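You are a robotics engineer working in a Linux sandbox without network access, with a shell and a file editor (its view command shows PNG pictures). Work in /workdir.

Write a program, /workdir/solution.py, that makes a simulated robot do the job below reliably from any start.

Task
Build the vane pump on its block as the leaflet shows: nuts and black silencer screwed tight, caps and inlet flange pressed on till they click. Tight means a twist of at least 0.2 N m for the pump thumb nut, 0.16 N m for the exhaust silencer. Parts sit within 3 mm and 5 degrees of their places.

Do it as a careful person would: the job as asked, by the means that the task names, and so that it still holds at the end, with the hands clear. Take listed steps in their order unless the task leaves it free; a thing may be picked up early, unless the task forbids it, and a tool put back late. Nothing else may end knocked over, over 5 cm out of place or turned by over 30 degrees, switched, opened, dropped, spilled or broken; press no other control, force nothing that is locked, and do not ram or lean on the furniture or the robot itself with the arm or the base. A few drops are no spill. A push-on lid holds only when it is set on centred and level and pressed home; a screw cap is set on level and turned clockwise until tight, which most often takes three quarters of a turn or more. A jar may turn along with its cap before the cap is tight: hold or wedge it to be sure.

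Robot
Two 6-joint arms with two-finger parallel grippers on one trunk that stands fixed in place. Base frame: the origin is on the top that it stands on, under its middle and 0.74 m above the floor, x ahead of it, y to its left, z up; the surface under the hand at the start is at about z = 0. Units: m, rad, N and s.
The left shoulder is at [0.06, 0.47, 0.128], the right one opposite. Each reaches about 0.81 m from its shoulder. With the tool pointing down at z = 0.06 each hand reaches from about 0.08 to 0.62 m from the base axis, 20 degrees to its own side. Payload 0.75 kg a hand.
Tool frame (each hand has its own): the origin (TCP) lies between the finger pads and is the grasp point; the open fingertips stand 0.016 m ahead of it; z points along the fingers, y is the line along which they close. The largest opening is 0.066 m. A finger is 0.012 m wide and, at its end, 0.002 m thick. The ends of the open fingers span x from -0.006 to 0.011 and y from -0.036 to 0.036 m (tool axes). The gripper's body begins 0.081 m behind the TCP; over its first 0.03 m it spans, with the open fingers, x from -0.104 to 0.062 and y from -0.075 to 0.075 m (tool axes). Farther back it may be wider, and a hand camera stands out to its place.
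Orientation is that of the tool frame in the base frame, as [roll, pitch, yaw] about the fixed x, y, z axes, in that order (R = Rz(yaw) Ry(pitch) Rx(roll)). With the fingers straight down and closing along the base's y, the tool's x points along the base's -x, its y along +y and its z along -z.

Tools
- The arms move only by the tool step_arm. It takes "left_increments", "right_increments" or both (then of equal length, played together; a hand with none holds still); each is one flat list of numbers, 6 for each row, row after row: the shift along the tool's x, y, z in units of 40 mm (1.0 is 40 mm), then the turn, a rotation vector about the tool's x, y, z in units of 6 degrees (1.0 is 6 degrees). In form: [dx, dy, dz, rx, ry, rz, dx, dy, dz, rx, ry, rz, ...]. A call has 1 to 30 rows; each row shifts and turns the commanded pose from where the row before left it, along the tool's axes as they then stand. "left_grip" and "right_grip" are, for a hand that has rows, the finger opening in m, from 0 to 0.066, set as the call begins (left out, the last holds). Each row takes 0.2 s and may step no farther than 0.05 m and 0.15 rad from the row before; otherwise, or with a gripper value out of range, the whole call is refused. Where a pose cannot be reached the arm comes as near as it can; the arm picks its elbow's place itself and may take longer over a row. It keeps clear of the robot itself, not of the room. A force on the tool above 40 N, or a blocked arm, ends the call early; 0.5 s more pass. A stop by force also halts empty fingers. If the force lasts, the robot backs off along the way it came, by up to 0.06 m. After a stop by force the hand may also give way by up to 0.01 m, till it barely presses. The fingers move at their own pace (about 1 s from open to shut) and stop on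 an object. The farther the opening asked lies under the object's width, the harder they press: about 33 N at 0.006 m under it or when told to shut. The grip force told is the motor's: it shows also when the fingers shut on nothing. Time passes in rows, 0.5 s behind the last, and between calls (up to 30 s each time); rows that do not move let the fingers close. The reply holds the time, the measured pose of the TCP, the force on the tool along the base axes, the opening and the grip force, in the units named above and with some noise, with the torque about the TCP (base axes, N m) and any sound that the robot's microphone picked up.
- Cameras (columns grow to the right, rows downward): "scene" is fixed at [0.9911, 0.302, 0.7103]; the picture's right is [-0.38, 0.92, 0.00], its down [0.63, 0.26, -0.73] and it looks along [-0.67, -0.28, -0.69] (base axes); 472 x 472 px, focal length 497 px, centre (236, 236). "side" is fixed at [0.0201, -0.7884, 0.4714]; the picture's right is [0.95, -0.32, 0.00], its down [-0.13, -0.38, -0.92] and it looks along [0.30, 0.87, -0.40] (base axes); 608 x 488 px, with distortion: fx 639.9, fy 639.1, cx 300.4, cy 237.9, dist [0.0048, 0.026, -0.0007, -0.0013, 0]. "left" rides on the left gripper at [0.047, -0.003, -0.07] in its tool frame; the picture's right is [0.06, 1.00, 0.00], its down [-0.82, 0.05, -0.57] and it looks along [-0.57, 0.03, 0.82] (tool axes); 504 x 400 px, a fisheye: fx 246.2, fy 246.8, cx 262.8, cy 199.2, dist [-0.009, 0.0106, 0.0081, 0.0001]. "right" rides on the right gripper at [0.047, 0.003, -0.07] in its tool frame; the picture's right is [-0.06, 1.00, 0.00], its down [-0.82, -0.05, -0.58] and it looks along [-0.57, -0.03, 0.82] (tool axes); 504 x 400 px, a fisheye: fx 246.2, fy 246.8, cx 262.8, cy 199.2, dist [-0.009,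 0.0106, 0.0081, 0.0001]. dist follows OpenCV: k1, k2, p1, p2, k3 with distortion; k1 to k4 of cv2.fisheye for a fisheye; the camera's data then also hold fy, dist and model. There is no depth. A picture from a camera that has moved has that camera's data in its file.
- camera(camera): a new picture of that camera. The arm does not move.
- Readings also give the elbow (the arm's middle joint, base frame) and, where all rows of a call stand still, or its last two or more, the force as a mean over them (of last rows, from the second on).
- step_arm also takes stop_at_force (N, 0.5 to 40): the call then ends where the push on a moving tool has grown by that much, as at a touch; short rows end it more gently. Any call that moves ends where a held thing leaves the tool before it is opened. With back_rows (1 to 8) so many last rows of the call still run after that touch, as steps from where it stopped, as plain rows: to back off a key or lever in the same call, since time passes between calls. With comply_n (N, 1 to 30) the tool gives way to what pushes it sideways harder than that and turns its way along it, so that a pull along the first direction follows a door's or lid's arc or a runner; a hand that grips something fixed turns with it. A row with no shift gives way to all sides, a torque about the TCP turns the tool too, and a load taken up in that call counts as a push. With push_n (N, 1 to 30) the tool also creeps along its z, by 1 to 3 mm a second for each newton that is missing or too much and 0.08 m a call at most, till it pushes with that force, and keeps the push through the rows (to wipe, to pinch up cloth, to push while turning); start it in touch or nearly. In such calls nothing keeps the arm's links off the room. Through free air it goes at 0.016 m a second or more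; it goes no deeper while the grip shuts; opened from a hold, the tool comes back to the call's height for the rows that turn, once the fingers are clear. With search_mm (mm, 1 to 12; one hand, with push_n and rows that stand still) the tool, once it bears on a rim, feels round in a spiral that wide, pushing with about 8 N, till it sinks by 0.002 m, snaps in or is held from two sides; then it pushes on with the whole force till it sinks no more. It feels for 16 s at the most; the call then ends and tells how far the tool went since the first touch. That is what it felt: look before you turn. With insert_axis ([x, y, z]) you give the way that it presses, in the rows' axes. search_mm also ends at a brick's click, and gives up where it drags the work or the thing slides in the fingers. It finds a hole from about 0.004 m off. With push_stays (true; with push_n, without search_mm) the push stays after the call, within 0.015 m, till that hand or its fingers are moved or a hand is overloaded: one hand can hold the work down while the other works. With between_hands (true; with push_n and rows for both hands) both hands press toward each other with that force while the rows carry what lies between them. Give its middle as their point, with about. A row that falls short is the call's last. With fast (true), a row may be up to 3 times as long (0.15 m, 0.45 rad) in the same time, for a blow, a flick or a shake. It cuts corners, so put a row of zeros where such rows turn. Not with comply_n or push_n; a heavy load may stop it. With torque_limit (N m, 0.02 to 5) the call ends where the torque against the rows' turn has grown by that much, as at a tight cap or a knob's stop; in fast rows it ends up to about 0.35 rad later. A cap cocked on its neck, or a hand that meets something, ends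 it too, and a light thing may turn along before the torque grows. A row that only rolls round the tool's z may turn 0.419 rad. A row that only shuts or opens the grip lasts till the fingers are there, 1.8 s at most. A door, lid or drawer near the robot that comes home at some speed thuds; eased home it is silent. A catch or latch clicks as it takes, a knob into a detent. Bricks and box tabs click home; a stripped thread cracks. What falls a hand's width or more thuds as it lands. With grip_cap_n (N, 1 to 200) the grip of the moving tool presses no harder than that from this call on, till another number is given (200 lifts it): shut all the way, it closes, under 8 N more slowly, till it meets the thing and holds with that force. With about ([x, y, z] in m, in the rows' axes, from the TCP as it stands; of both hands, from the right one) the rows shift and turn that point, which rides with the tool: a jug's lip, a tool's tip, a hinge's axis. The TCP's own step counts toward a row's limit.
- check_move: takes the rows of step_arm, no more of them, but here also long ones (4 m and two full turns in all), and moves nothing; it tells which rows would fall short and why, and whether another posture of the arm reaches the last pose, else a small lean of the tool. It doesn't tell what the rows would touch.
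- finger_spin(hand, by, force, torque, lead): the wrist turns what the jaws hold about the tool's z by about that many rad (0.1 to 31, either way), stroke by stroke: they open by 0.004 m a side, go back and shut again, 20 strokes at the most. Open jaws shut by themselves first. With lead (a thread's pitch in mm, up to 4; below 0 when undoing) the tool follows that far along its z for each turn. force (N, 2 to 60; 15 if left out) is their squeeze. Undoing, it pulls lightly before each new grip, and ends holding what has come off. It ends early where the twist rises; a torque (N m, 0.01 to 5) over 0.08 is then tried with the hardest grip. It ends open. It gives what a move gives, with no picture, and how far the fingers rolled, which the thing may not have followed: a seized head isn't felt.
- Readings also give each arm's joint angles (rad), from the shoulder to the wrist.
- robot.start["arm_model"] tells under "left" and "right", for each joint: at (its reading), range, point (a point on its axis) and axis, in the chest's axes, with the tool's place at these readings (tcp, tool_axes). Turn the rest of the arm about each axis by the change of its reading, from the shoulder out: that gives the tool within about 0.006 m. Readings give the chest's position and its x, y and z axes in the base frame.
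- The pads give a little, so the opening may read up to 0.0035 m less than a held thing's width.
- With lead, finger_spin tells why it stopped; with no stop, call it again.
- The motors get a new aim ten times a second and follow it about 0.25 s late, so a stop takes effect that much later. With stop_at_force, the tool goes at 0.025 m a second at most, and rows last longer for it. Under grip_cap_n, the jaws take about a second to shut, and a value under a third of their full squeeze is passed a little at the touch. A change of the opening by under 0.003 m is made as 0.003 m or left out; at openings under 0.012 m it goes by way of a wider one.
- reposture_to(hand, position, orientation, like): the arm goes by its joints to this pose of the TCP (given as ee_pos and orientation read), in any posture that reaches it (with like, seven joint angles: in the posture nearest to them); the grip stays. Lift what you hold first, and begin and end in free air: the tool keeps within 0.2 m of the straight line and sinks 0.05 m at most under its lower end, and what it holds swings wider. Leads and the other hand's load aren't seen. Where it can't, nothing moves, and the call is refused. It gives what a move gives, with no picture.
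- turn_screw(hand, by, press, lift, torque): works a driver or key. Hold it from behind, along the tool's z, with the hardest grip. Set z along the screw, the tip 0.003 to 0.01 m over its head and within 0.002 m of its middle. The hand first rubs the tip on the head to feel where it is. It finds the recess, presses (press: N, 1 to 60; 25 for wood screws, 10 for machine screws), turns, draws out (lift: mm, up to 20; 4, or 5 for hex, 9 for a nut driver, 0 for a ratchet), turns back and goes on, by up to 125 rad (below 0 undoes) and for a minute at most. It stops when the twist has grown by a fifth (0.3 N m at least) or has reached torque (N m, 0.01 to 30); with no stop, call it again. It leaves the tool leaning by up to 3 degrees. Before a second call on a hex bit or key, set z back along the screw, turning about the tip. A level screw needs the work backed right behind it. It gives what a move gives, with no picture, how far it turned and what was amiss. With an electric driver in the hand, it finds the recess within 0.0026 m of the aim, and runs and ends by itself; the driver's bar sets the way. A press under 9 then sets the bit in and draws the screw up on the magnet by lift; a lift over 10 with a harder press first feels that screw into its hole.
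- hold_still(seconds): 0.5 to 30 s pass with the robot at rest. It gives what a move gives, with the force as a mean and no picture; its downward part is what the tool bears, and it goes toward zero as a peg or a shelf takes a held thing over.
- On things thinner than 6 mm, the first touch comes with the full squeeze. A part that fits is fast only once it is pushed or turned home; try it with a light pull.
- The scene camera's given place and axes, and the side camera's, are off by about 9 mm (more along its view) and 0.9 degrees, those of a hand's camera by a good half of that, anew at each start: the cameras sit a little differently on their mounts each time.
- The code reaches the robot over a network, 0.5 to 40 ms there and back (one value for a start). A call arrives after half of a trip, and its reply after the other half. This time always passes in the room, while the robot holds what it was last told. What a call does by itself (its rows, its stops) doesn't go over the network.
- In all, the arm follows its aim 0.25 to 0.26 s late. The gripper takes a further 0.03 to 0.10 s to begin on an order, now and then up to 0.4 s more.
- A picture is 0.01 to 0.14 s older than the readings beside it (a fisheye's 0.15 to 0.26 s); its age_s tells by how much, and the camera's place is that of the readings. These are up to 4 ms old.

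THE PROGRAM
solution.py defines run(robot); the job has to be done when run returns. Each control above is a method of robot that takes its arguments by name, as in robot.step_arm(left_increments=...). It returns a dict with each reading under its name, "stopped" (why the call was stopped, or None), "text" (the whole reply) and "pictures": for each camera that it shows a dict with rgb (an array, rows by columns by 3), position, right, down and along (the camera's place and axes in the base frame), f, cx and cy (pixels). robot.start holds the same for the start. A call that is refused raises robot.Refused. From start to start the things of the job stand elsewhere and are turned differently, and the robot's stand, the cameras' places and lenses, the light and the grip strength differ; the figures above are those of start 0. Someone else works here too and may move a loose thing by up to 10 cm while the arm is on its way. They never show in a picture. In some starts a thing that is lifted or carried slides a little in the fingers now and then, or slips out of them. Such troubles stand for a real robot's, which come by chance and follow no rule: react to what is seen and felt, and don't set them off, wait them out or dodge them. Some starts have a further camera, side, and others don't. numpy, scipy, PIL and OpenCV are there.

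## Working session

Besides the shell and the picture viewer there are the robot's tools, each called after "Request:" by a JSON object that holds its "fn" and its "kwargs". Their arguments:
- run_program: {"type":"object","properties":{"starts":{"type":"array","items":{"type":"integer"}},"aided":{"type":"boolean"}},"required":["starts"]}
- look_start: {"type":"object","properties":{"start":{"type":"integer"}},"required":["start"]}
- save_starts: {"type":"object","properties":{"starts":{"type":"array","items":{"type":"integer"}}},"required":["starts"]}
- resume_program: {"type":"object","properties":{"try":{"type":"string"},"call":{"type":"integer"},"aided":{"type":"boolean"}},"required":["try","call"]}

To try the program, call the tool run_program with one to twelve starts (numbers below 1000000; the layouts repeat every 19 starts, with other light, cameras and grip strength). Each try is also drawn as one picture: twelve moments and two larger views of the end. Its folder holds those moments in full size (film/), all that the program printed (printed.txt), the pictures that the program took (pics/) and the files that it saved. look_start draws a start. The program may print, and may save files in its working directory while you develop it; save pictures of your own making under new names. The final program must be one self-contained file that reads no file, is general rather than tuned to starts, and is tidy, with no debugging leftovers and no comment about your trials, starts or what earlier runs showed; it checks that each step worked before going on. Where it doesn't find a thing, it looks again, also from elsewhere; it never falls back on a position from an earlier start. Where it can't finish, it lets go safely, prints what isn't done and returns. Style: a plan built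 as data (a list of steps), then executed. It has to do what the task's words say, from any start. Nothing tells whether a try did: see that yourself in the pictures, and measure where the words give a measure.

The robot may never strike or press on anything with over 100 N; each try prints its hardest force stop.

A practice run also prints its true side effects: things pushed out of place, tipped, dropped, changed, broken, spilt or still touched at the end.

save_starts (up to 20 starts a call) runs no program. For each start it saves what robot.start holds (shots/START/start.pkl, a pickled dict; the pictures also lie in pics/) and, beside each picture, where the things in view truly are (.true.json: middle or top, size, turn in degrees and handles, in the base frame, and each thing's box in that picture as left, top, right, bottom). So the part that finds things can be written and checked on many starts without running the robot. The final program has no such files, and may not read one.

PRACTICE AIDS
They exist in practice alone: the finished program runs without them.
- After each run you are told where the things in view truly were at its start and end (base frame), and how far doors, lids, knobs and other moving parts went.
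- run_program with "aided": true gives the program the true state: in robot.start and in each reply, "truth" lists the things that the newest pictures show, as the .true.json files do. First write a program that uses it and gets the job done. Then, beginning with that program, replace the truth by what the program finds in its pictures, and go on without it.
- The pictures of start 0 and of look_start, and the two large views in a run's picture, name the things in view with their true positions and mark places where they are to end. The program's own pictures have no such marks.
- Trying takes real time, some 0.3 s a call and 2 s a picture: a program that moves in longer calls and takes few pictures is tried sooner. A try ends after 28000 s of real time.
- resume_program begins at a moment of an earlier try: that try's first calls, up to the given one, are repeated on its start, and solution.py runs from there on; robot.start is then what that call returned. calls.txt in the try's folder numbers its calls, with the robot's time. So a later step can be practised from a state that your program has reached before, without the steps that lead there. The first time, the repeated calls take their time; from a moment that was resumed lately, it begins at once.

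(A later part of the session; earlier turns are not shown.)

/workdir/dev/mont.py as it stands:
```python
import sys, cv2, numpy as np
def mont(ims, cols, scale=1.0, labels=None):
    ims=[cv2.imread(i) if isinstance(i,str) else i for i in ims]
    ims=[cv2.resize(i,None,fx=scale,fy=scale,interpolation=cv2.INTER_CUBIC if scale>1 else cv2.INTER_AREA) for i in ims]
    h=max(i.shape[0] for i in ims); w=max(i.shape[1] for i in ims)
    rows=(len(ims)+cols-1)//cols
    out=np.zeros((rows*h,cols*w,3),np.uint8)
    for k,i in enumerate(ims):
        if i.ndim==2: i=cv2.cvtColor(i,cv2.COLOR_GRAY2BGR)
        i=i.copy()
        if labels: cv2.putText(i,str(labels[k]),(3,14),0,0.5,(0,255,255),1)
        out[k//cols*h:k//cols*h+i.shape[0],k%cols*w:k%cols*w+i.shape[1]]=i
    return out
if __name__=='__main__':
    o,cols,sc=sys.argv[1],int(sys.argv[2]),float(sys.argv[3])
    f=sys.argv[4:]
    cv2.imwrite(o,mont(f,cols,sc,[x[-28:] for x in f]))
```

View /workdir/v/a.png

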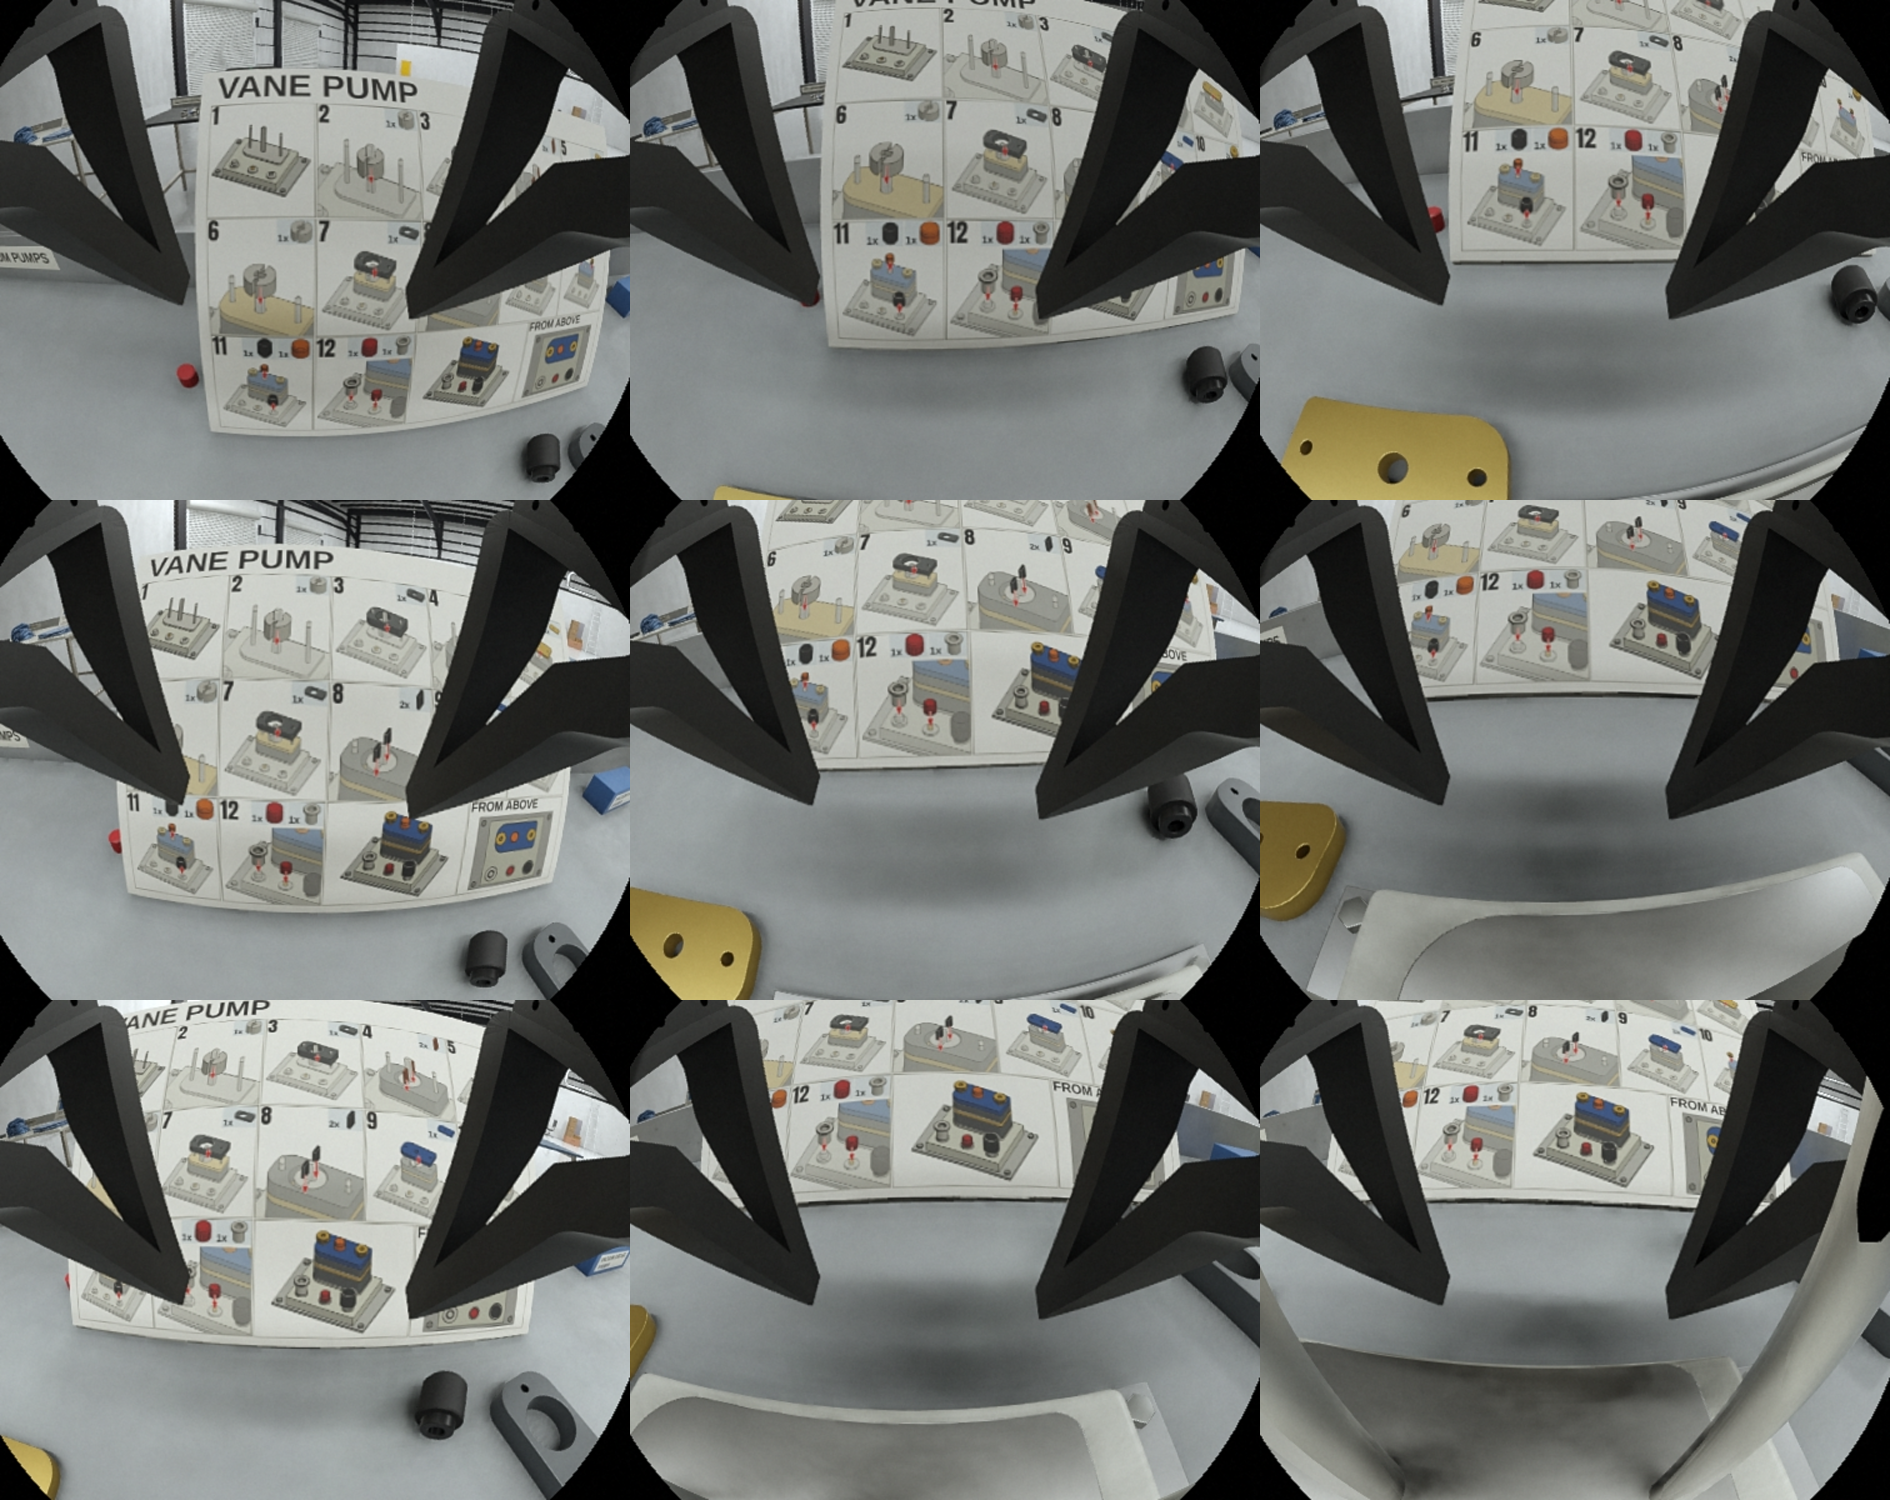

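```bash
cd /workdir; which gcc cc g++ clang; python3 -c "import torch" ; python3 -c "import numba"; python3 -c "import sklearn"; python3 -c "import matplotlib"; python3 --version; lscpu | grep -E "Model name|Flags" | cut -c1-600
cat > dev/kin.py <<'E'
import numpy as np
from scipy.spatial.transform import Rotation as Rot
def rv(v):
    t=np.linalg.norm(v)
    if t<1e-12: return np.eye(3)
    k=v/t; K=np.array([[0,-k[2],k[1]],[k[2],0,-k[0]],[-k[1],k[0],0]])
    return np.eye(3)+np.sin(t)*K+(1-np.cos(t))*K@K
IDX=[0,1,3,4,5,6]
class Kin:
    def __init__(s,start,side):
        m=start['arm_model'][side]
        s.at=np.array(m['at'])[IDX]; s.rng=np.array(m['range'])[IDX]
        s.pt=np.array(m['point'])[IDX]+[0,0,0.128]; s.ax=np.array(m['axis'])[IDX]; s.ax/=np.linalg.norm(s.ax,axis=1)[:,None]
        s.p0=np.array(m['tcp'])+[0,0,0.128]; s.R0=Rot.from_matrix(np.array(m['tool_axes']).T).as_matrix()
    def fk(s,q,jac=False):
        R=np.eye(3); t=np.zeros(3); A=[];P=[]
        for j in range(6):
            A.append(R@s.ax[j]); P.append(R@s.pt[j]+t)
            Rj=rv(s.ax[j]*(q[j]-s.at[j])); t=t+R@(s.pt[j]-Rj@s.pt[j]); R=R@Rj
        p=R@s.p0+t
        if not jac: return p,R@s.R0
        A=np.array(A);P=np.array(P)
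        return p,R@s.R0,np.vstack([np.cross(A,p-P).T,A.T]),P
    def ik(s,p,R,q):
        q=np.array(q,float)
        for i in range(50):
            pp,RR,J,_=s.fk(q,True)
            e=np.r_[p-pp,Rot.from_matrix(R@RR.T).as_rotvec()]
            if np.abs(e).max()<1e-7: break
            d=np.linalg.solve(J.T@J+1e-6*np.eye(6),J.T@e); q+=d*min(1,0.3/np.abs(d).max())
        return q
E
python3 - <<'E'
import sys,pickle,numpy as np
sys.path.insert(0,'dev')
from kin import *
np.set_printoptions(precision=4,suppress=True,linewidth=150)
st=pickle.load(open('shots/0/start.pkl','rb'))
log=pickle.load(open('runs/003_start0/log.pkl','rb'))
for side in ('left','right'):
    K=Kin(st,side)
    p,R,J,P=K.fk(np.zeros(6),True); print(side,p,R,P,J[3:].T,sep='\n')
K=Kin(st,'left')
for tag,cam,r in log:
    q=np.array(r['left_joint angles'])[IDX]
    p,R=K.fk(q); Rm=Rot.from_euler('xyz',r['left_orientation']).as_matrix()
    pic=r['pictures']['left']; Rc=np.array([pic['right'],pic['down'],pic['along']]).T
    print(q,(p-r['left_ee_pos'])*1000,np.degrees(Rot.from_matrix(R@Rm.T).as_rotvec()), Rm.T@(pic['position']-r['left_ee_pos']), Rot.from_matrix(Rm.T@Rc).as_rotvec())
print(log[0][2].keys()); print(log[0][2]['truth'][:2])
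for s in range(19):
    st=pickle.load(open(f'shots/{s}/start.pkl','rb'))
    o=[]
    for side in ('left','right'):
        Rm=Rot.from_euler('xyz',st[side+'_orientation']).as_matrix()
        pic=st['pictures'][side]; Rc=np.array([pic['right'],pic['down'],pic['along']]).T
        o+= [Rm.T@(pic['position']-st[side+'_ee_pos']), Rot.from_matrix(Rm.T@Rc).as_rotvec()]
    if s<5: print(*o, Kin(st,'left').fk(np.zeros(6))[0])
E
```

```text
Python 3.13.15
left
[0.1196 0.47   0.9278]
[[ 1.      0.0008 -0.0008]
 [-0.0008  1.      0.0001]
 [ 0.0008 -0.0001  1.    ]]
[[0.06   0.47   0.08  ]
 [0.06   0.47   0.128 ]
 [0.1196 0.47   0.4281]
 [0.1196 0.47   0.6281]
 [0.1197 0.47   0.728 ]
 [0.1197 0.47   0.8327]]
[[ 0.      0.     -1.    ]
 [-0.      1.      0.    ]
 [-0.      1.      0.    ]
 [-0.0001  0.     -1.    ]
 [ 0.      1.     -0.    ]
 [-0.0001 -0.0001 -1.    ]]
right
[ 0.1193 -0.47    0.9277]
[[ 1.     -0.0008 -0.0008]
 [ 0.0008  1.     -0.    ]
 [ 0.0008  0.      1.    ]]
[[ 0.06   -0.47    0.08  ]
 [ 0.06   -0.47    0.128 ]
 [ 0.1196 -0.47    0.428 ]
 [ 0.1195 -0.47    0.628 ]
 [ 0.1195 -0.47    0.7279]
 [ 0.1195 -0.47    0.8327]]
[[ 0.      0.      1.    ]
 [ 0.      1.      0.    ]
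 [ 0.      1.     -0.    ]
 [ 0.0001 -0.      1.    ]
 [ 0.0001  1.      0.    ]
 [ 0.0001 -0.      1.    ]]which: no gcc in (/usr/local/sbin:/usr/local/bin:/usr/sbin:/usr/bin:/sbin:/bin)
which: no cc in (/usr/local/sbin:/usr/local/bin:/usr/sbin:/usr/bin:/sbin:/bin)
which: no g++ in (/usr/local/sbin:/usr/local/bin:/usr/sbin:/usr/bin:/sbin:/bin)
which: no clang in (/usr/local/sbin:/usr/local/bin:/usr/sbin:/usr/bin:/sbin:/bin)
Traceback (most recent call last):
  File "<string>", line 1, in <module>
    import torch
ModuleNotFoundError: No module named 'torch'
Traceback (most recent call last):
  File "<string>", line 1, in <module>
    import numba
ModuleNotFoundError: No module named 'numba'
Traceback (most recent call last):
  File "<string>", line 1, in <module>
    import sklearn
ModuleNotFoundError: No module named 'sklearn'
Traceback (most recent call last):
  File "<string>", line 1, in <module>
    import matplotlib
ModuleNotFoundError: No module named 'matplotlib'
bash: lscpu: command not found
Traceback (most recent call last):
  File "<stdin>", line 12, in <module>
KeyError: 'left_joint angles'
```

```bash
cd /workdir; cat > dev/lib0.py <<'E'
import numpy as np, pickle, os, time
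from scipy.spatial.transform import Rotation as Rot
np.set_printoptions(precision=4,suppress=True,linewidth=170)
DOWN=np.diag([-1.,1,-1])
IDX=[0,1,3,4,5,6]
def rpy(o): return Rot.from_euler('xyz',o).as_matrix()
def Rz(a): c,s=np.cos(a),np.sin(a); return np.array([[c,-s,0],[s,c,0],[0,0,1]])
def Ry(a): c,s=np.cos(a),np.sin(a); return np.array([[c,0,s],[0,1,0],[-s,0,c]])
def Rx(a): c,s=np.cos(a),np.sin(a); return np.array([[1,0,0],[0,c,-s],[0,s,c]])
def ori(yaw=0,pitch=0,roll=0):
    "pitch>0: fingers lean forward (away from camera side)"
    return Rz(np.radians(yaw))@Ry(-np.radians(pitch))@Rx(np.radians(roll))@DOWN
LO=np.array([-3.05,-1.81,0.035,-3.05,-1.83,-3.05]); HI=np.array([3.05,1.22,3.1,3.05,2.199,3.05])
def fk(side,q):
    s=-1 if side=='left' else 1
    R=Rz(s*q[0])@Ry(q[1]); p=np.array([0.06,-s*0.47,0.128])+R@[0.05955,0,0.3]
    R=R@Ry(q[2]); p=p+R@[0,0,0.3]
    R=R@Rz(s*q[3])@Ry(q[4])@Rz(s*q[5])
    return p+R@[0,0,0.1998],R
def ik(side,p,R):
    s=-1 if side=='left' else 1
    w=np.array(p)-R[:,2]*0.1998-[0.06,-s*0.47,0.128]
    az=np.arctan2(w[1],w[0]); r=np.hypot(w[0],w[1]); d=np.hypot(r,w[2])
    a=np.hypot(0.05955,0.3); b=0.3; off=np.arctan2(0.05955,0.3)
    c=(d*d-a*a-b*b)/(2*a*b)
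    if abs(c)>1: return None
    e=np.arccos(c); q1=np.arctan2(r,w[2])-np.arctan2(b*np.sin(e),a+b*np.cos(e))-off; q2=e+off
    M=(Rz(az)@Ry(q1+q2)).T@R
    q4=np.arccos(np.clip(M[2,2],-1,1)); q3=np.arctan2(M[1,2],M[0,2]); q5=np.arctan2(M[2,1],-M[2,0])
    return np.array([s*az,q1,q2,s*q3,q4,s*q5])
def ok(side,p,R):
    q=ik(side,p,R); return q is not None and (q>LO+0.03).all() and (q<HI-0.03).all() and q[2]>0.35
LOG=[]
class Arm:
    def __init__(s,robot,side):
        s.r=robot; s.side=side; s.last=robot.start
        s.p,s.R=s.pose()
    def pose(s,rep=None):
        rep=rep or s.last
        return np.array(rep[s.side+'_ee_pos']),rpy(rep[s.side+'_orientation'])
    def rows(s,p,R,step=0.03,turn=0.12,p0=None,R0=None):
        p0=s.p if p0 is None else p0; R0=s.R if R0 is None else R0
        rv=Rot.from_matrix(R0.T@R).as_rotvec()
        n=int(max(1,np.ceil(np.linalg.norm(p-p0)/step),np.ceil(np.linalg.norm(rv)/turn)))
        out=[]
        for i in range(n):
            Ri=R0@Rot.from_rotvec(rv*i/n).as_matrix()
            out.append(list(Ri.T@(p-p0)/n/0.04)+list(rv/n/np.radians(6)))
        return out
    def go(s,p,R=None,grip=None,step=0.03,turn=0.12,still=0,quiet=False,**kw):
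        p=np.array(p,float); R=s.R if R is None else R
        if not ok(s.side,p,R): print('unreachable',s.side,p,ik(s.side,p,R)); return None
        rows=s.rows(p,R,step,turn)+[[0]*6]*still
        for i in range(0,len(rows),30):
            a={s.side+'_increments':[float(x) for r in rows[i:i+30] for x in r]}
            if grip is not None: a[s.side+'_grip']=grip
            s.last=s.r.step_arm(**a,**kw)
        s.p,s.R=p,R
        pm,Rm=s.pose()
        LOG.append(('go',s.side,p,R,{k:v for k,v in s.last.items() if k not in('truth','pictures')}))
        qm=ik(s.side,pm,Rm)
        if not quiet: print(s.side,'cmd',np.round(p,4),'err',np.round((pm-p)*1000,1),'dq mrad',np.round((qm-ik(s.side,p,R))*1000,1) if qm is not None else None,'F',s.last[s.side+'_ft_force'],s.last['stopped'] or '')
        if s.last['stopped']: s.p,s.R=pm,Rm
        return s.last
    def snap(s,tag='',cam=None):
        cam=cam or s.side
        r=s.r.camera(camera=cam)
        LOG.append(('pic',cam,tag,r['pictures'][cam],{k:v for k,v in s.last.items() if k not in('truth','pictures')},r.get('truth')))
        return r['pictures'][cam]
def dump(name='log.pkl'):
    pickle.dump(LOG,open(name,'wb'))
E
cat > solution.py <<'E'
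exec(open('/workdir/dev/lib0.py').read())
def view(A,target,yaw,pitch,dist,zmin,tag):
    R=ori(yaw,pitch)
    d=R@np.array([-0.3,0,0.954])
    p=np.array(target)-d*dist-R@[0.047,0,-0.07]
    if p[2]<zmin: print('too low',tag,p); return
    if A.go(p,R,still=2): A.snap(tag)
def run(robot):
    t0=time.time()
    L=Arm(robot,'left'); Rr=Arm(robot,'right')
    Rr.go([0.30,-0.3,0.26],ori(0))
    c=[0.355,0.05,0.04]
    for yaw,pitch,dist in [(0,0,0.21),(0,-17,0.22),(0,-35,0.22),(-45,-30,0.22),(-45,-17,0.2),(-45,10,0.22),(-45,30,0.26),(-90,20,0.24),(-90,0,0.2),(-90,-17,0.2),(-135,0,0.22),(-135,-17,0.22),(-170,0,0.23),(-170,15,0.25),(-90,-17,0.26),(0,-10,0.26),(45,0,0.23),(45,-17,0.22),(90,-17,0.22),(0,20,0.25)]:
        view(L,c,yaw,pitch,dist,0.15,f'block {yaw} {pitch}')
    print(time.time()-t0)
    def part(A,name,c,yaws,z0=0.06,dist=0.135):
        A.go([A.p[0],A.p[1],0.18])
        A.go([c[0],c[1],0.18],ori(yaws[0]))
        for yaw in yaws:
            for pitch in (-17,25):
                view(A,c,yaw,pitch,dist+(0.02 if pitch>0 else 0),z0,name)
    part(L,'dividing plate',[0.441,0.218,0.005],[0])
    part(L,'inlet flange',[0.264,0.212,0.02],[-30])
    part(L,'tall rotor',[0.231,0.293,0.02],[-60])
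    part(L,'tall stator',[0.141,0.097,0.025],[-80])
    part(L,'rack',[0.24,0.06,0.025],[-70])
    L.go([0.25,0.25,0.25],ori(0))
    part(Rr,'end plate',[0.288,-0.252,0.01],[30])
    part(Rr,'short rotor',[0.236,-0.108,0.015],[50])
    part(Rr,'nut',[0.321,-0.16,0.01],[30])
    part(Rr,'cap',[0.41,-0.283,0.01],[30])
    part(Rr,'short stator',[0.48,-0.156,0.015],[30])
    print(time.time()-t0)
    dump()
E
```

```text
(no output)
```

Request:
{"fn": "run_program", "kwargs": {"starts": [0]}}

```text
start 0: the program ran to its end; ended at 85 s after 82 calls; force stops 0; side effects: none; picture: runs/004_start0/film.png
truly, at the start (base frame, m): tall rotor middle [0.231, 0.293, 0.015], turned -158.0 degrees; tall stator middle [0.141, 0.097, 0.015], turned -82.0 degrees; dividing plate middle [0.441, 0.218, 0.005], turned 93.0 degrees; short rotor middle [0.236, -0.108, 0.01], turned -94.0 degrees; short stator middle [0.48, -0.156, 0.01], turned -164.0 degrees; end plate middle [0.288, -0.252, 0.006], turned 28.0 degrees; brown vane middle [0.24, 0.104, 0.019], turned -90.0 degrees; brown vane middle [0.24, 0.068, 0.019], turned -90.0 degrees; black vane middle [0.24, 0.032, 0.014], turned -90.0 degrees; black vane middle [0.24, -0.004, 0.014], turned -90.0 degrees; pump thumb nut middle [0.388, -0.211, 0.009], turned -166.0 degrees; pump thumb nut middle [0.321, -0.16, 0.009], turned -79.0 degrees; shaft cap middle [0.41, -0.283, 0.009], turned -96.0 degrees; inlet flange middle [0.264, 0.212, 0.015], turned 2.0 degrees; ballast cap middle [0.643, 0.255, 0.009], turned 42.0 degrees; exhaust silencer middle [0.521, -0.073, 0.016], turned 153.0 degrees
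truly, at the end (base frame, m): tall rotor middle [0.231, 0.293, 0.015], turned -158.0 degrees; tall stator middle [0.141, 0.097, 0.015], turned -82.0 degrees; dividing plate middle [0.441, 0.218, 0.005], turned 93.0 degrees; short rotor middle [0.236, -0.108, 0.01], turned -94.0 degrees; short stator middle [0.48, -0.156, 0.01], turned -164.0 degrees; end plate middle [0.288, -0.252, 0.006], turned 28.0 degrees; brown vane middle [0.24, 0.104, 0.019], turned -90.0 degrees; brown vane middle [0.24, 0.068, 0.019], turned -90.0 degrees; black vane middle [0.24, 0.032, 0.014], turned -90.0 degrees; black vane middle [0.24, -0.004, 0.014], turned -90.0 degrees; pump thumb nut middle [0.388, -0.211, 0.009], turned -166.0 degrees; pump thumb nut middle [0.321, -0.16, 0.009], turned -79.0 degrees; shaft cap middle [0.41, -0.283, 0.009], turned -96.0 degrees; inlet flange middle [0.264, 0.212, 0.015], turned 2.0 degrees; ballast cap middle [0.643, 0.255, 0.009], turned 42.0 degrees; exhaust silencer middle [0.521, -0.073, 0.016], turned 153.0 degrees
 [0.25 0.25 0.25] err [-195.2 -185.8 -173.3] dq mrad [  922.1   340.6   306.1  -608.6  -856.1 -2626.9] F [8.0, 6.9, -11.8] 
right cmd [ 0.3  -0.3   0.18] err [ 0.1 -1.3  6.5] dq mrad [ -4.3 -15.   -7.1   0.7   8.1  -0.8] F [1.5, 1.3, 5.2] 
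right cmd [ 0.288 -0.252  0.18 ] err [-1.1 -3.   2. ] dq mrad [ -6.6 -17.   11.2   3.3  -4.4   1.8] F [-7.1, -7.7, -4.8] 
right cmd [ 0.3083 -0.2403  0.0643] err [-2.3 -1.3  2.9] dq mrad [  0.7 -15.8  11.5   1.4  -1.7  -4.2] F [-8.5, -6.6, 0.9] 
right cmd [ 0.2599 -0.2682  0.0808] err [ 0.5 -0.5 -1. ] dq mrad [-3.1  6.6 -4.2  4.4  5.8 -2.5] F [7.8, 7.6, 0.1] 
right cmd [ 0.2599 -0.2682  0.18  ] err [-0.5 -2.  -7.5] dq mrad [ -2.7   6.2  18.3  -2.2 -13.    6.2] F [2.8, 1.9, -7.9] 
right cmd [ 0.236 -0.108  0.18 ] err [-0.5 -3.6  1.4] dq mrad [  0.7 -20.5  22.8  -7.1 -15.    8.7] F [-4.7, -11.9, -4.7] 
right cmd [ 0.251  -0.0901  0.0693] err [-0.7  1.3  2.5] dq mrad [ 7.2 -8.5  3.  -9.1 -6.6  7.8] F [-8.1, -14.4, -1.9] 
right cmd [ 0.2151 -0.1329  0.0858] err [ 2.  -0.8 -4.5] dq mrad [ -1.6  15.6  -4.4 -11.8   5.9   8.1] F [4.7, 11.8, -1.8] 
right cmd [ 0.2151 -0.1329  0.18  ] err [ 1.4 -0.4 -9.9] dq mrad [  1.8  18.6  11.7 -15.2 -11.1  13.5] F [1.9, 2.0, -7.5] 
right cmd [ 0.321 -0.16   0.18 ] err [-1.5 -0.5  1.6] dq mrad [  1.3 -15.4  15.5   1.5 -15.5  -3.9] F [-7.6, -9.6, -4.8] 
right cmd [ 0.3413 -0.1483  0.0643] err [0.3 1.  4.5] dq mrad [ 0.7 -8.6 -3.   0.7  2.3 -0.3] F [-11.7, -11.4, -2.7] 
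right cmd [ 0.2929 -0.1762  0.0808] err [ 2.6 -1.3 -5.2] dq mrad [-9.1 17.2 -4.   4.2 -1.4 -9.2] F [7.7, 9.7, -0.7] 
right cmd [ 0.2929 -0.1762  0.18  ] err [ 0.8 -3.2 -9.9] dq mrad [ -8.6   9.5  20.3   2.3 -15.8  -5.2] F [0.8, 1.6, -7.9] 
right cmd [ 0.41  -0.283  0.18 ] err [-2.5  0.8  1.7] dq mrad [  1.7 -17.8  18.    6.2 -17.    0.8] F [-11.9, -4.6, -5.3] 
right cmd [ 0.4303 -0.2713  0.0643] err [1.4 2.4 2.8] dq mrad [-1.3 -2.8 -7.3 10.  -0.3 -3.9] F [-13.1, -7.9, -0.7] 
right cmd [ 0.3819 -0.2992  0.0808] err [ 1.5  2.5 -4.3] dq mrad [ -1.   22.4 -13.   18.3   5.8 -14.9] F [10.3, 7.4, -2.4] 
right cmd [ 0.3819 -0.2992  0.18  ] err [-0.3  1.4 -8.9] dq mrad [ -3.4  18.6   7.7  17.3  -8.1 -14.6] F [1.8, 0.8, -7.7] 
right cmd [ 0.48  -0.156  0.18 ] err [ 0.8 -2.9  3. ] dq mrad [ -6.4 -12.3  11.7   2.8  -6.7  -9. ] F [-15.6, -11.7, -7.0] 
unreachable right [ 0.5003 -0.1443  0.0693] None
right cmd [ 0.4519 -0.1722  0.0858] err [  0.5  -0.7 -11.5] dq mrad [ -6.2  28.   -8.7  18.4   7.  -16.9] F [13.1, 9.3, -1.3] 
33.95241737365723
```

```bash
cd /workdir; cat runs/004_start0/printed.txt | head -45 | cut -c1-170
```

```text
right cmd [ 0.3  -0.3   0.26] err [ 2.1  1.4 -1.6] dq mrad [ 1.2 14.4 -8.9 -2.1  4.6  2.6] F [8.8, 6.7, 6.8] 
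left cmd [0.339  0.05   0.1703] err [0.2 3.7 4.3] dq mrad [-3.6 -6.5 -3.2 -2.  16.3 -3.2] F [-11.8, 19.6, -6.7] 
unreachable left [0.3777 0.05   0.1793] None
unreachable left [0.4197 0.05   0.1655] None
unreachable left [0.3928 0.0122 0.1706] None
unreachable left [0.3712 0.0338 0.1593] None
left cmd [0.3246 0.0804 0.1745] err [ 0.1 -1.9 -9.6] dq mrad [ 1.8 24.8 -7.1  0.5  5.1  4. ] F [10.8, -17.1, 4.2] 
left cmd [0.2731 0.1319 0.1787] err [ 1.4 -1.1 -4.5] dq mrad [-1.  16.2 -5.9 -1.5  3.4  1.5] F [7.6, -13.1, 3.5] 
left cmd [0.355  0.1279 0.1808] err [-2.2  2.5  2. ] dq mrad [ -4.  -15.4  16.3   8.6  -5.3  -6.1] F [-11.9, 9.1, -6.3] 
left cmd [0.355  0.063  0.1608] err [0.  1.5 2. ] dq mrad [ -3.2 -10.5  10.9   3.7  -6.4  -7. ] F [-13.7, 19.7, -6.9] 
unreachable left [0.355  0.0271 0.1593] None
left cmd [0.3684 0.0634 0.1799] err [-0.7  0.3  2.7] dq mrad [ 0.3 -5.7  0.6  1.5  1.2  6. ] F [-17.1, 20.3, -9.8] 
left cmd [0.3389 0.0339 0.1793] err [ 0.1 -0.3  4. ] dq mrad [-1.7 -4.2 -7.3  4.9  2.1 -3.9] F [-7.8, 17.6, -6.1] 
left cmd [0.3767 0.0538 0.1894] err [  0.8  -1.1 -11.2] dq mrad [ 0.7 19.4  3.5 -1.9 -4.1 -0.2] F [-0.4, -1.6, -3.3] 
unreachable left [0.4246 0.0623 0.1955] None
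unreachable left [0.355  0.0276 0.2193] None
unreachable left [0.3554 0.05   0.2207] None
left cmd [0.3394 0.0344 0.1894] err [ 23.4  10.  -13.1] dq mrad [  -47.6    49.4   -42.7    -0.9    21.5 -4829.8] F [18.8, -26.0, 9.2] 
left cmd [0.3711 0.0661 0.1793] err [-36.7  12.8 -11. ] dq mrad [  172.1  -308.3   513.9  -330.7  -469.2 -4637.9] F [11.8, -16.0, 4.7] 
left cmd [0.355  0.0727 0.1793] err [-32.3  -7.    2.4] dq mrad [  244.7    -5.5     1.3  -464.2    68.6 -4479.4] F [-8.7, 17.2, -5.8] 
left cmd [0.2711 0.05   0.1888] err [ 60.9 -33.1  -1.2] dq mrad [ -164.5   497.   -868.9   197.    546.1 -4333. ] F [-14.4, 28.3, -10.9] 
12.142117261886597
left cmd [0.2711 0.05   0.18  ] err [ 62.1 -35.2   3.1] dq mrad [ -164.6   494.4  -878.9   200.    551.9 -4342.5] F [3.4, -5.7, 7.0] 
left cmd [0.441 0.218 0.18 ] err [-329.2 -162.3  -82.6] dq mrad [  994.9  -154.5   544.5  -327.9  -501.  -2969. ] F [0.6, -17.7, 0.5] 
too low dividing plate [0.4644 0.218  0.0593]
left cmd [0.4085 0.218  0.0758] err [-257.  -201.6  -53.6] dq mrad [  636.9   459.4  -606.3   380.2   614.  -3731.9] F [-6.0, 25.0, 6.9] 
left cmd [0.4085 0.218  0.18  ] err [-281.3 -186.7  -81.2] dq mrad [  682.3   464.1  -448.8   285.4   515.8 -3521.7] F [-0.2, 2.7, -8.4] 
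left cmd [0.264 0.212 0.18 ] err [ -82.5 -263.5  -34.5] dq mrad [  524.    679.8  -841.9  -227.4    80.  -3423.6] F [-3.9, 22.8, -5.1] 
left cmd [0.2843 0.2003 0.0743] err [ -81.  -236.2  -48. ] dq mrad [  550.2   223.6  -145.4  -444.1  -711.3 -3190.8] F [2.5, -18.3, -2.8] 
left cmd [0.2359 0.2282 0.0908] err [ -27.8 -295.   -37.3] dq mrad [  288.9  1120.1 -1555.5   145.3   797.3 -3874.9] F [-5.4, 28.4, -2.8] 
left cmd [0.2359 0.2282 0.18  ] err [ -53.1 -267.6  -66.4] dq mrad [  326.8  1088.5 -1243.4    43.9   561.7 -3722.5] F [5.7, -26.0, 2.0] 
left cmd [0.231 0.293 0.18 ] err [ -54.4 -333.6  -65.6] dq mrad [  633.8  1003.3 -1091.8  -238.5   116.8 -2800.9] F [3.6, -26.5, 2.8] 
left cmd [0.2427 0.2727 0.0743] err [ -51.  -287.   -51.6] dq mrad [  533.7   421.5  -413.1  -301.3  -581.  -2763.2] F [0.8, -13.1, 3.0] 
left cmd [0.2148 0.3211 0.0908] err [ -16.2 -366.1  -52. ] dq mrad [  805.9  1467.5 -1723.1  -522.5   752.1 -2420.5] F [-4.9, 26.1, -2.5] 
left cmd [0.2148 0.3211 0.18  ] err [ -40.  -345.1  -76.3] dq mrad [  843.4  1439.5 -1431.4  -449.4   526.8 -2530.6] F [3.8, -24.0, 0.7] 
left cmd [0.141 0.097 0.18 ] err [  36.1 -110.7  -76.2] dq mrad [   73.7   543.   -549.9  -244.7   143.2 -3004.9] F [2.0, -26.2, 2.0] 
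left cmd [0.1451 0.074  0.0793] err [ 48.5 -53.4 -56. ] dq mrad [   19.9   -27.8   262.   -330.7  -717.2 -2909.5] F [-0.1, -15.3, 4.8] 
left cmd [0.1354 0.129  0.0958] err [  65.5 -139.3  -64.8] dq mrad [   42.2   973.9 -1274.7  -286.9   999.3 -2956.6] F [-5.6, 25.0, -0.6] 
left cmd [0.1354 0.129  0.18  ] err [  44.1 -126.6  -89.4] dq mrad [   78.   1003.5 -1115.4  -270.8   855.9 -2974.6] F [-0.5, 4.2, -7.9] 
left cmd [0.24 0.06 0.18] err [-154.5    2.9 -114.2] dq mrad [  499.2   -70.9   540.5  -365.2  -514.7 -2415. ] F [3.8, -15.7, -0.4] 
left cmd [0.248  0.038  0.0793] err [-158.2   26.7  -41.9] dq mrad [  505.3  -462.2   966.   -550.1  -964.5 -2222.4] F [1.9, -2.6, 10.5] 
left cmd [0.2289 0.0905 0.0958] err [-139.2  -26.1  -59. ] dq mrad [  539.2   179.2    -9.9  -635.5    99.6 -2142.3] F [1.0, -1.2, 12.3] 
left cmd [0.25 0.25 0.25] err [-195.2 -185.8 -173.3] dq mrad [  922.1   340.6   306.1  -608.6  -856.1 -2626.9] F [8.0, 6.9, -11.8] 
right cmd [ 0.3  -0.3   0.18] err [ 0.1 -1.3  6.5] dq mrad [ -4.3 -15.   -7.1   0.7   8.1  -0.8] F [1.5, 1.3, 5.2] 
right cmd [ 0.288 -0.252  0.18 ] err [-1.1 -3.   2. ] dq mrad [ -6.6 -17.   11.2   3.3  -4.4   1.8] F [-7.1, -7.7, -4.8] 
```

```bash
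cd /workdir; cat > dev/show.py <<'E'
import cv2,sys,pickle
sys.path.insert(0,'/workdir/dev')
from mont import mont
run,sel,cols,sc=sys.argv[1],sys.argv[2],int(sys.argv[3]),float(sys.argv[4])
P=[l for l in pickle.load(open(f'/workdir/runs/{run}/log.pkl','rb')) if l[0]=='pic']
idx=eval(f'list(range(len(P)))[{sel}]') if ':' in sel else eval(f'[{sel}]')
crop=eval(sys.argv[5]) if len(sys.argv)>5 else None
ims=[P[i][3]['rgb'][:,:,::-1] for i in idx]
if crop: ims=[i[crop[1]:crop[3],crop[0]:crop[2]] for i in ims]
cv2.imwrite('/workdir/v/a.png',mont([i.copy() for i in ims],cols,sc,[f'{i} {P[i][2]}' for i in idx]))
print(len(P))
E
python3 dev/show.py 004_start0 0:9 3 1.25
```

```text
30
```

View /workdir/v/a.png

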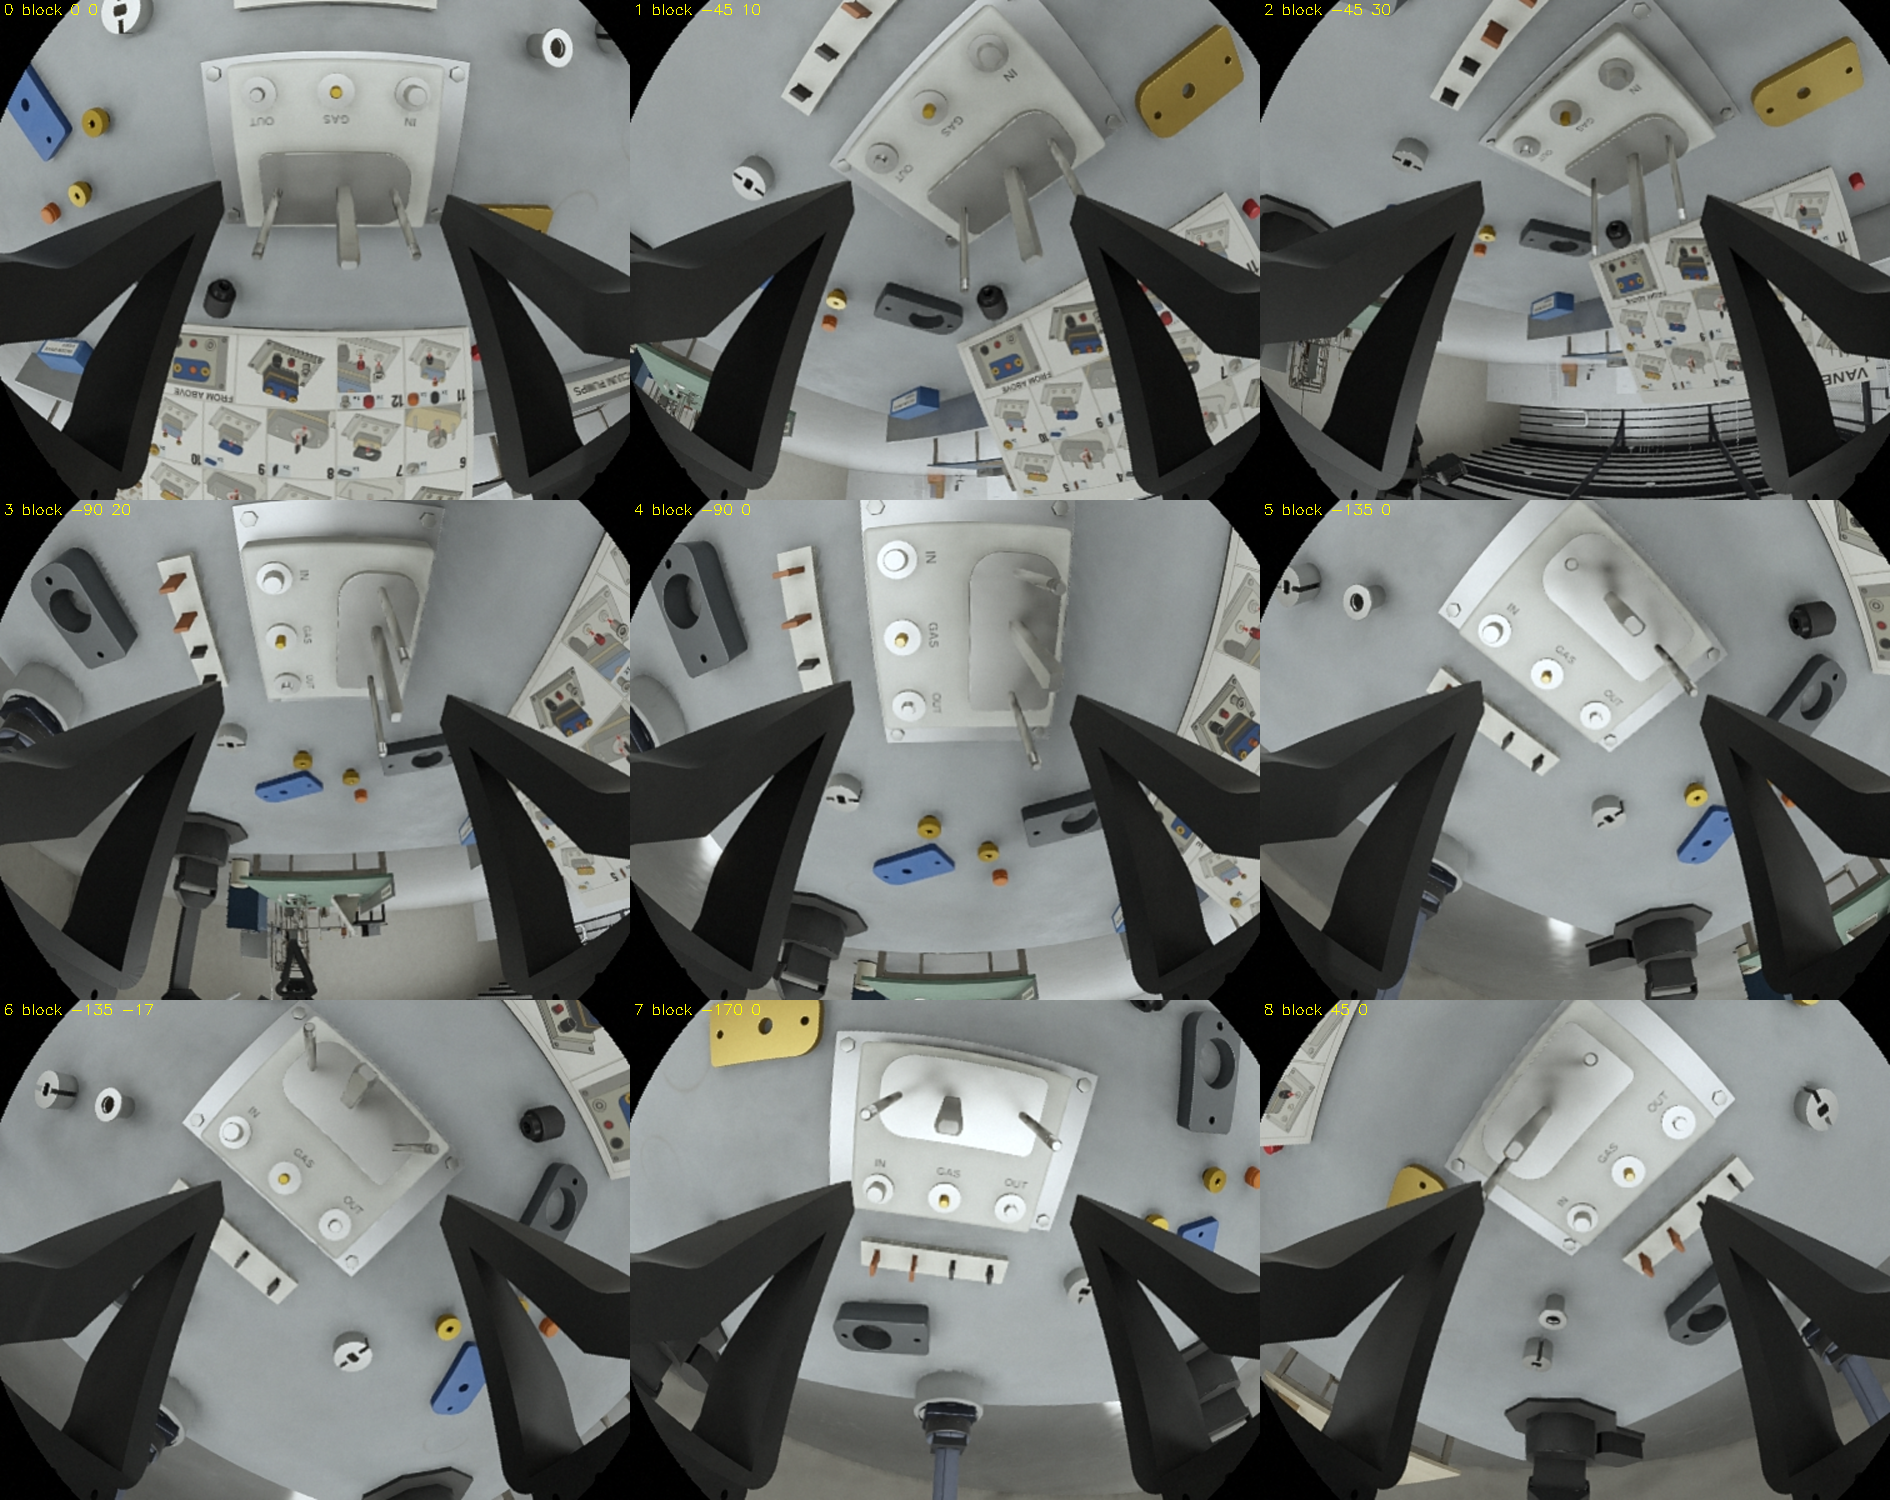

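```bash
cd /workdir; python3 dev/show.py 004_start0 21:30 3 2 "(100,0,420,240)"
```

```text
30
```

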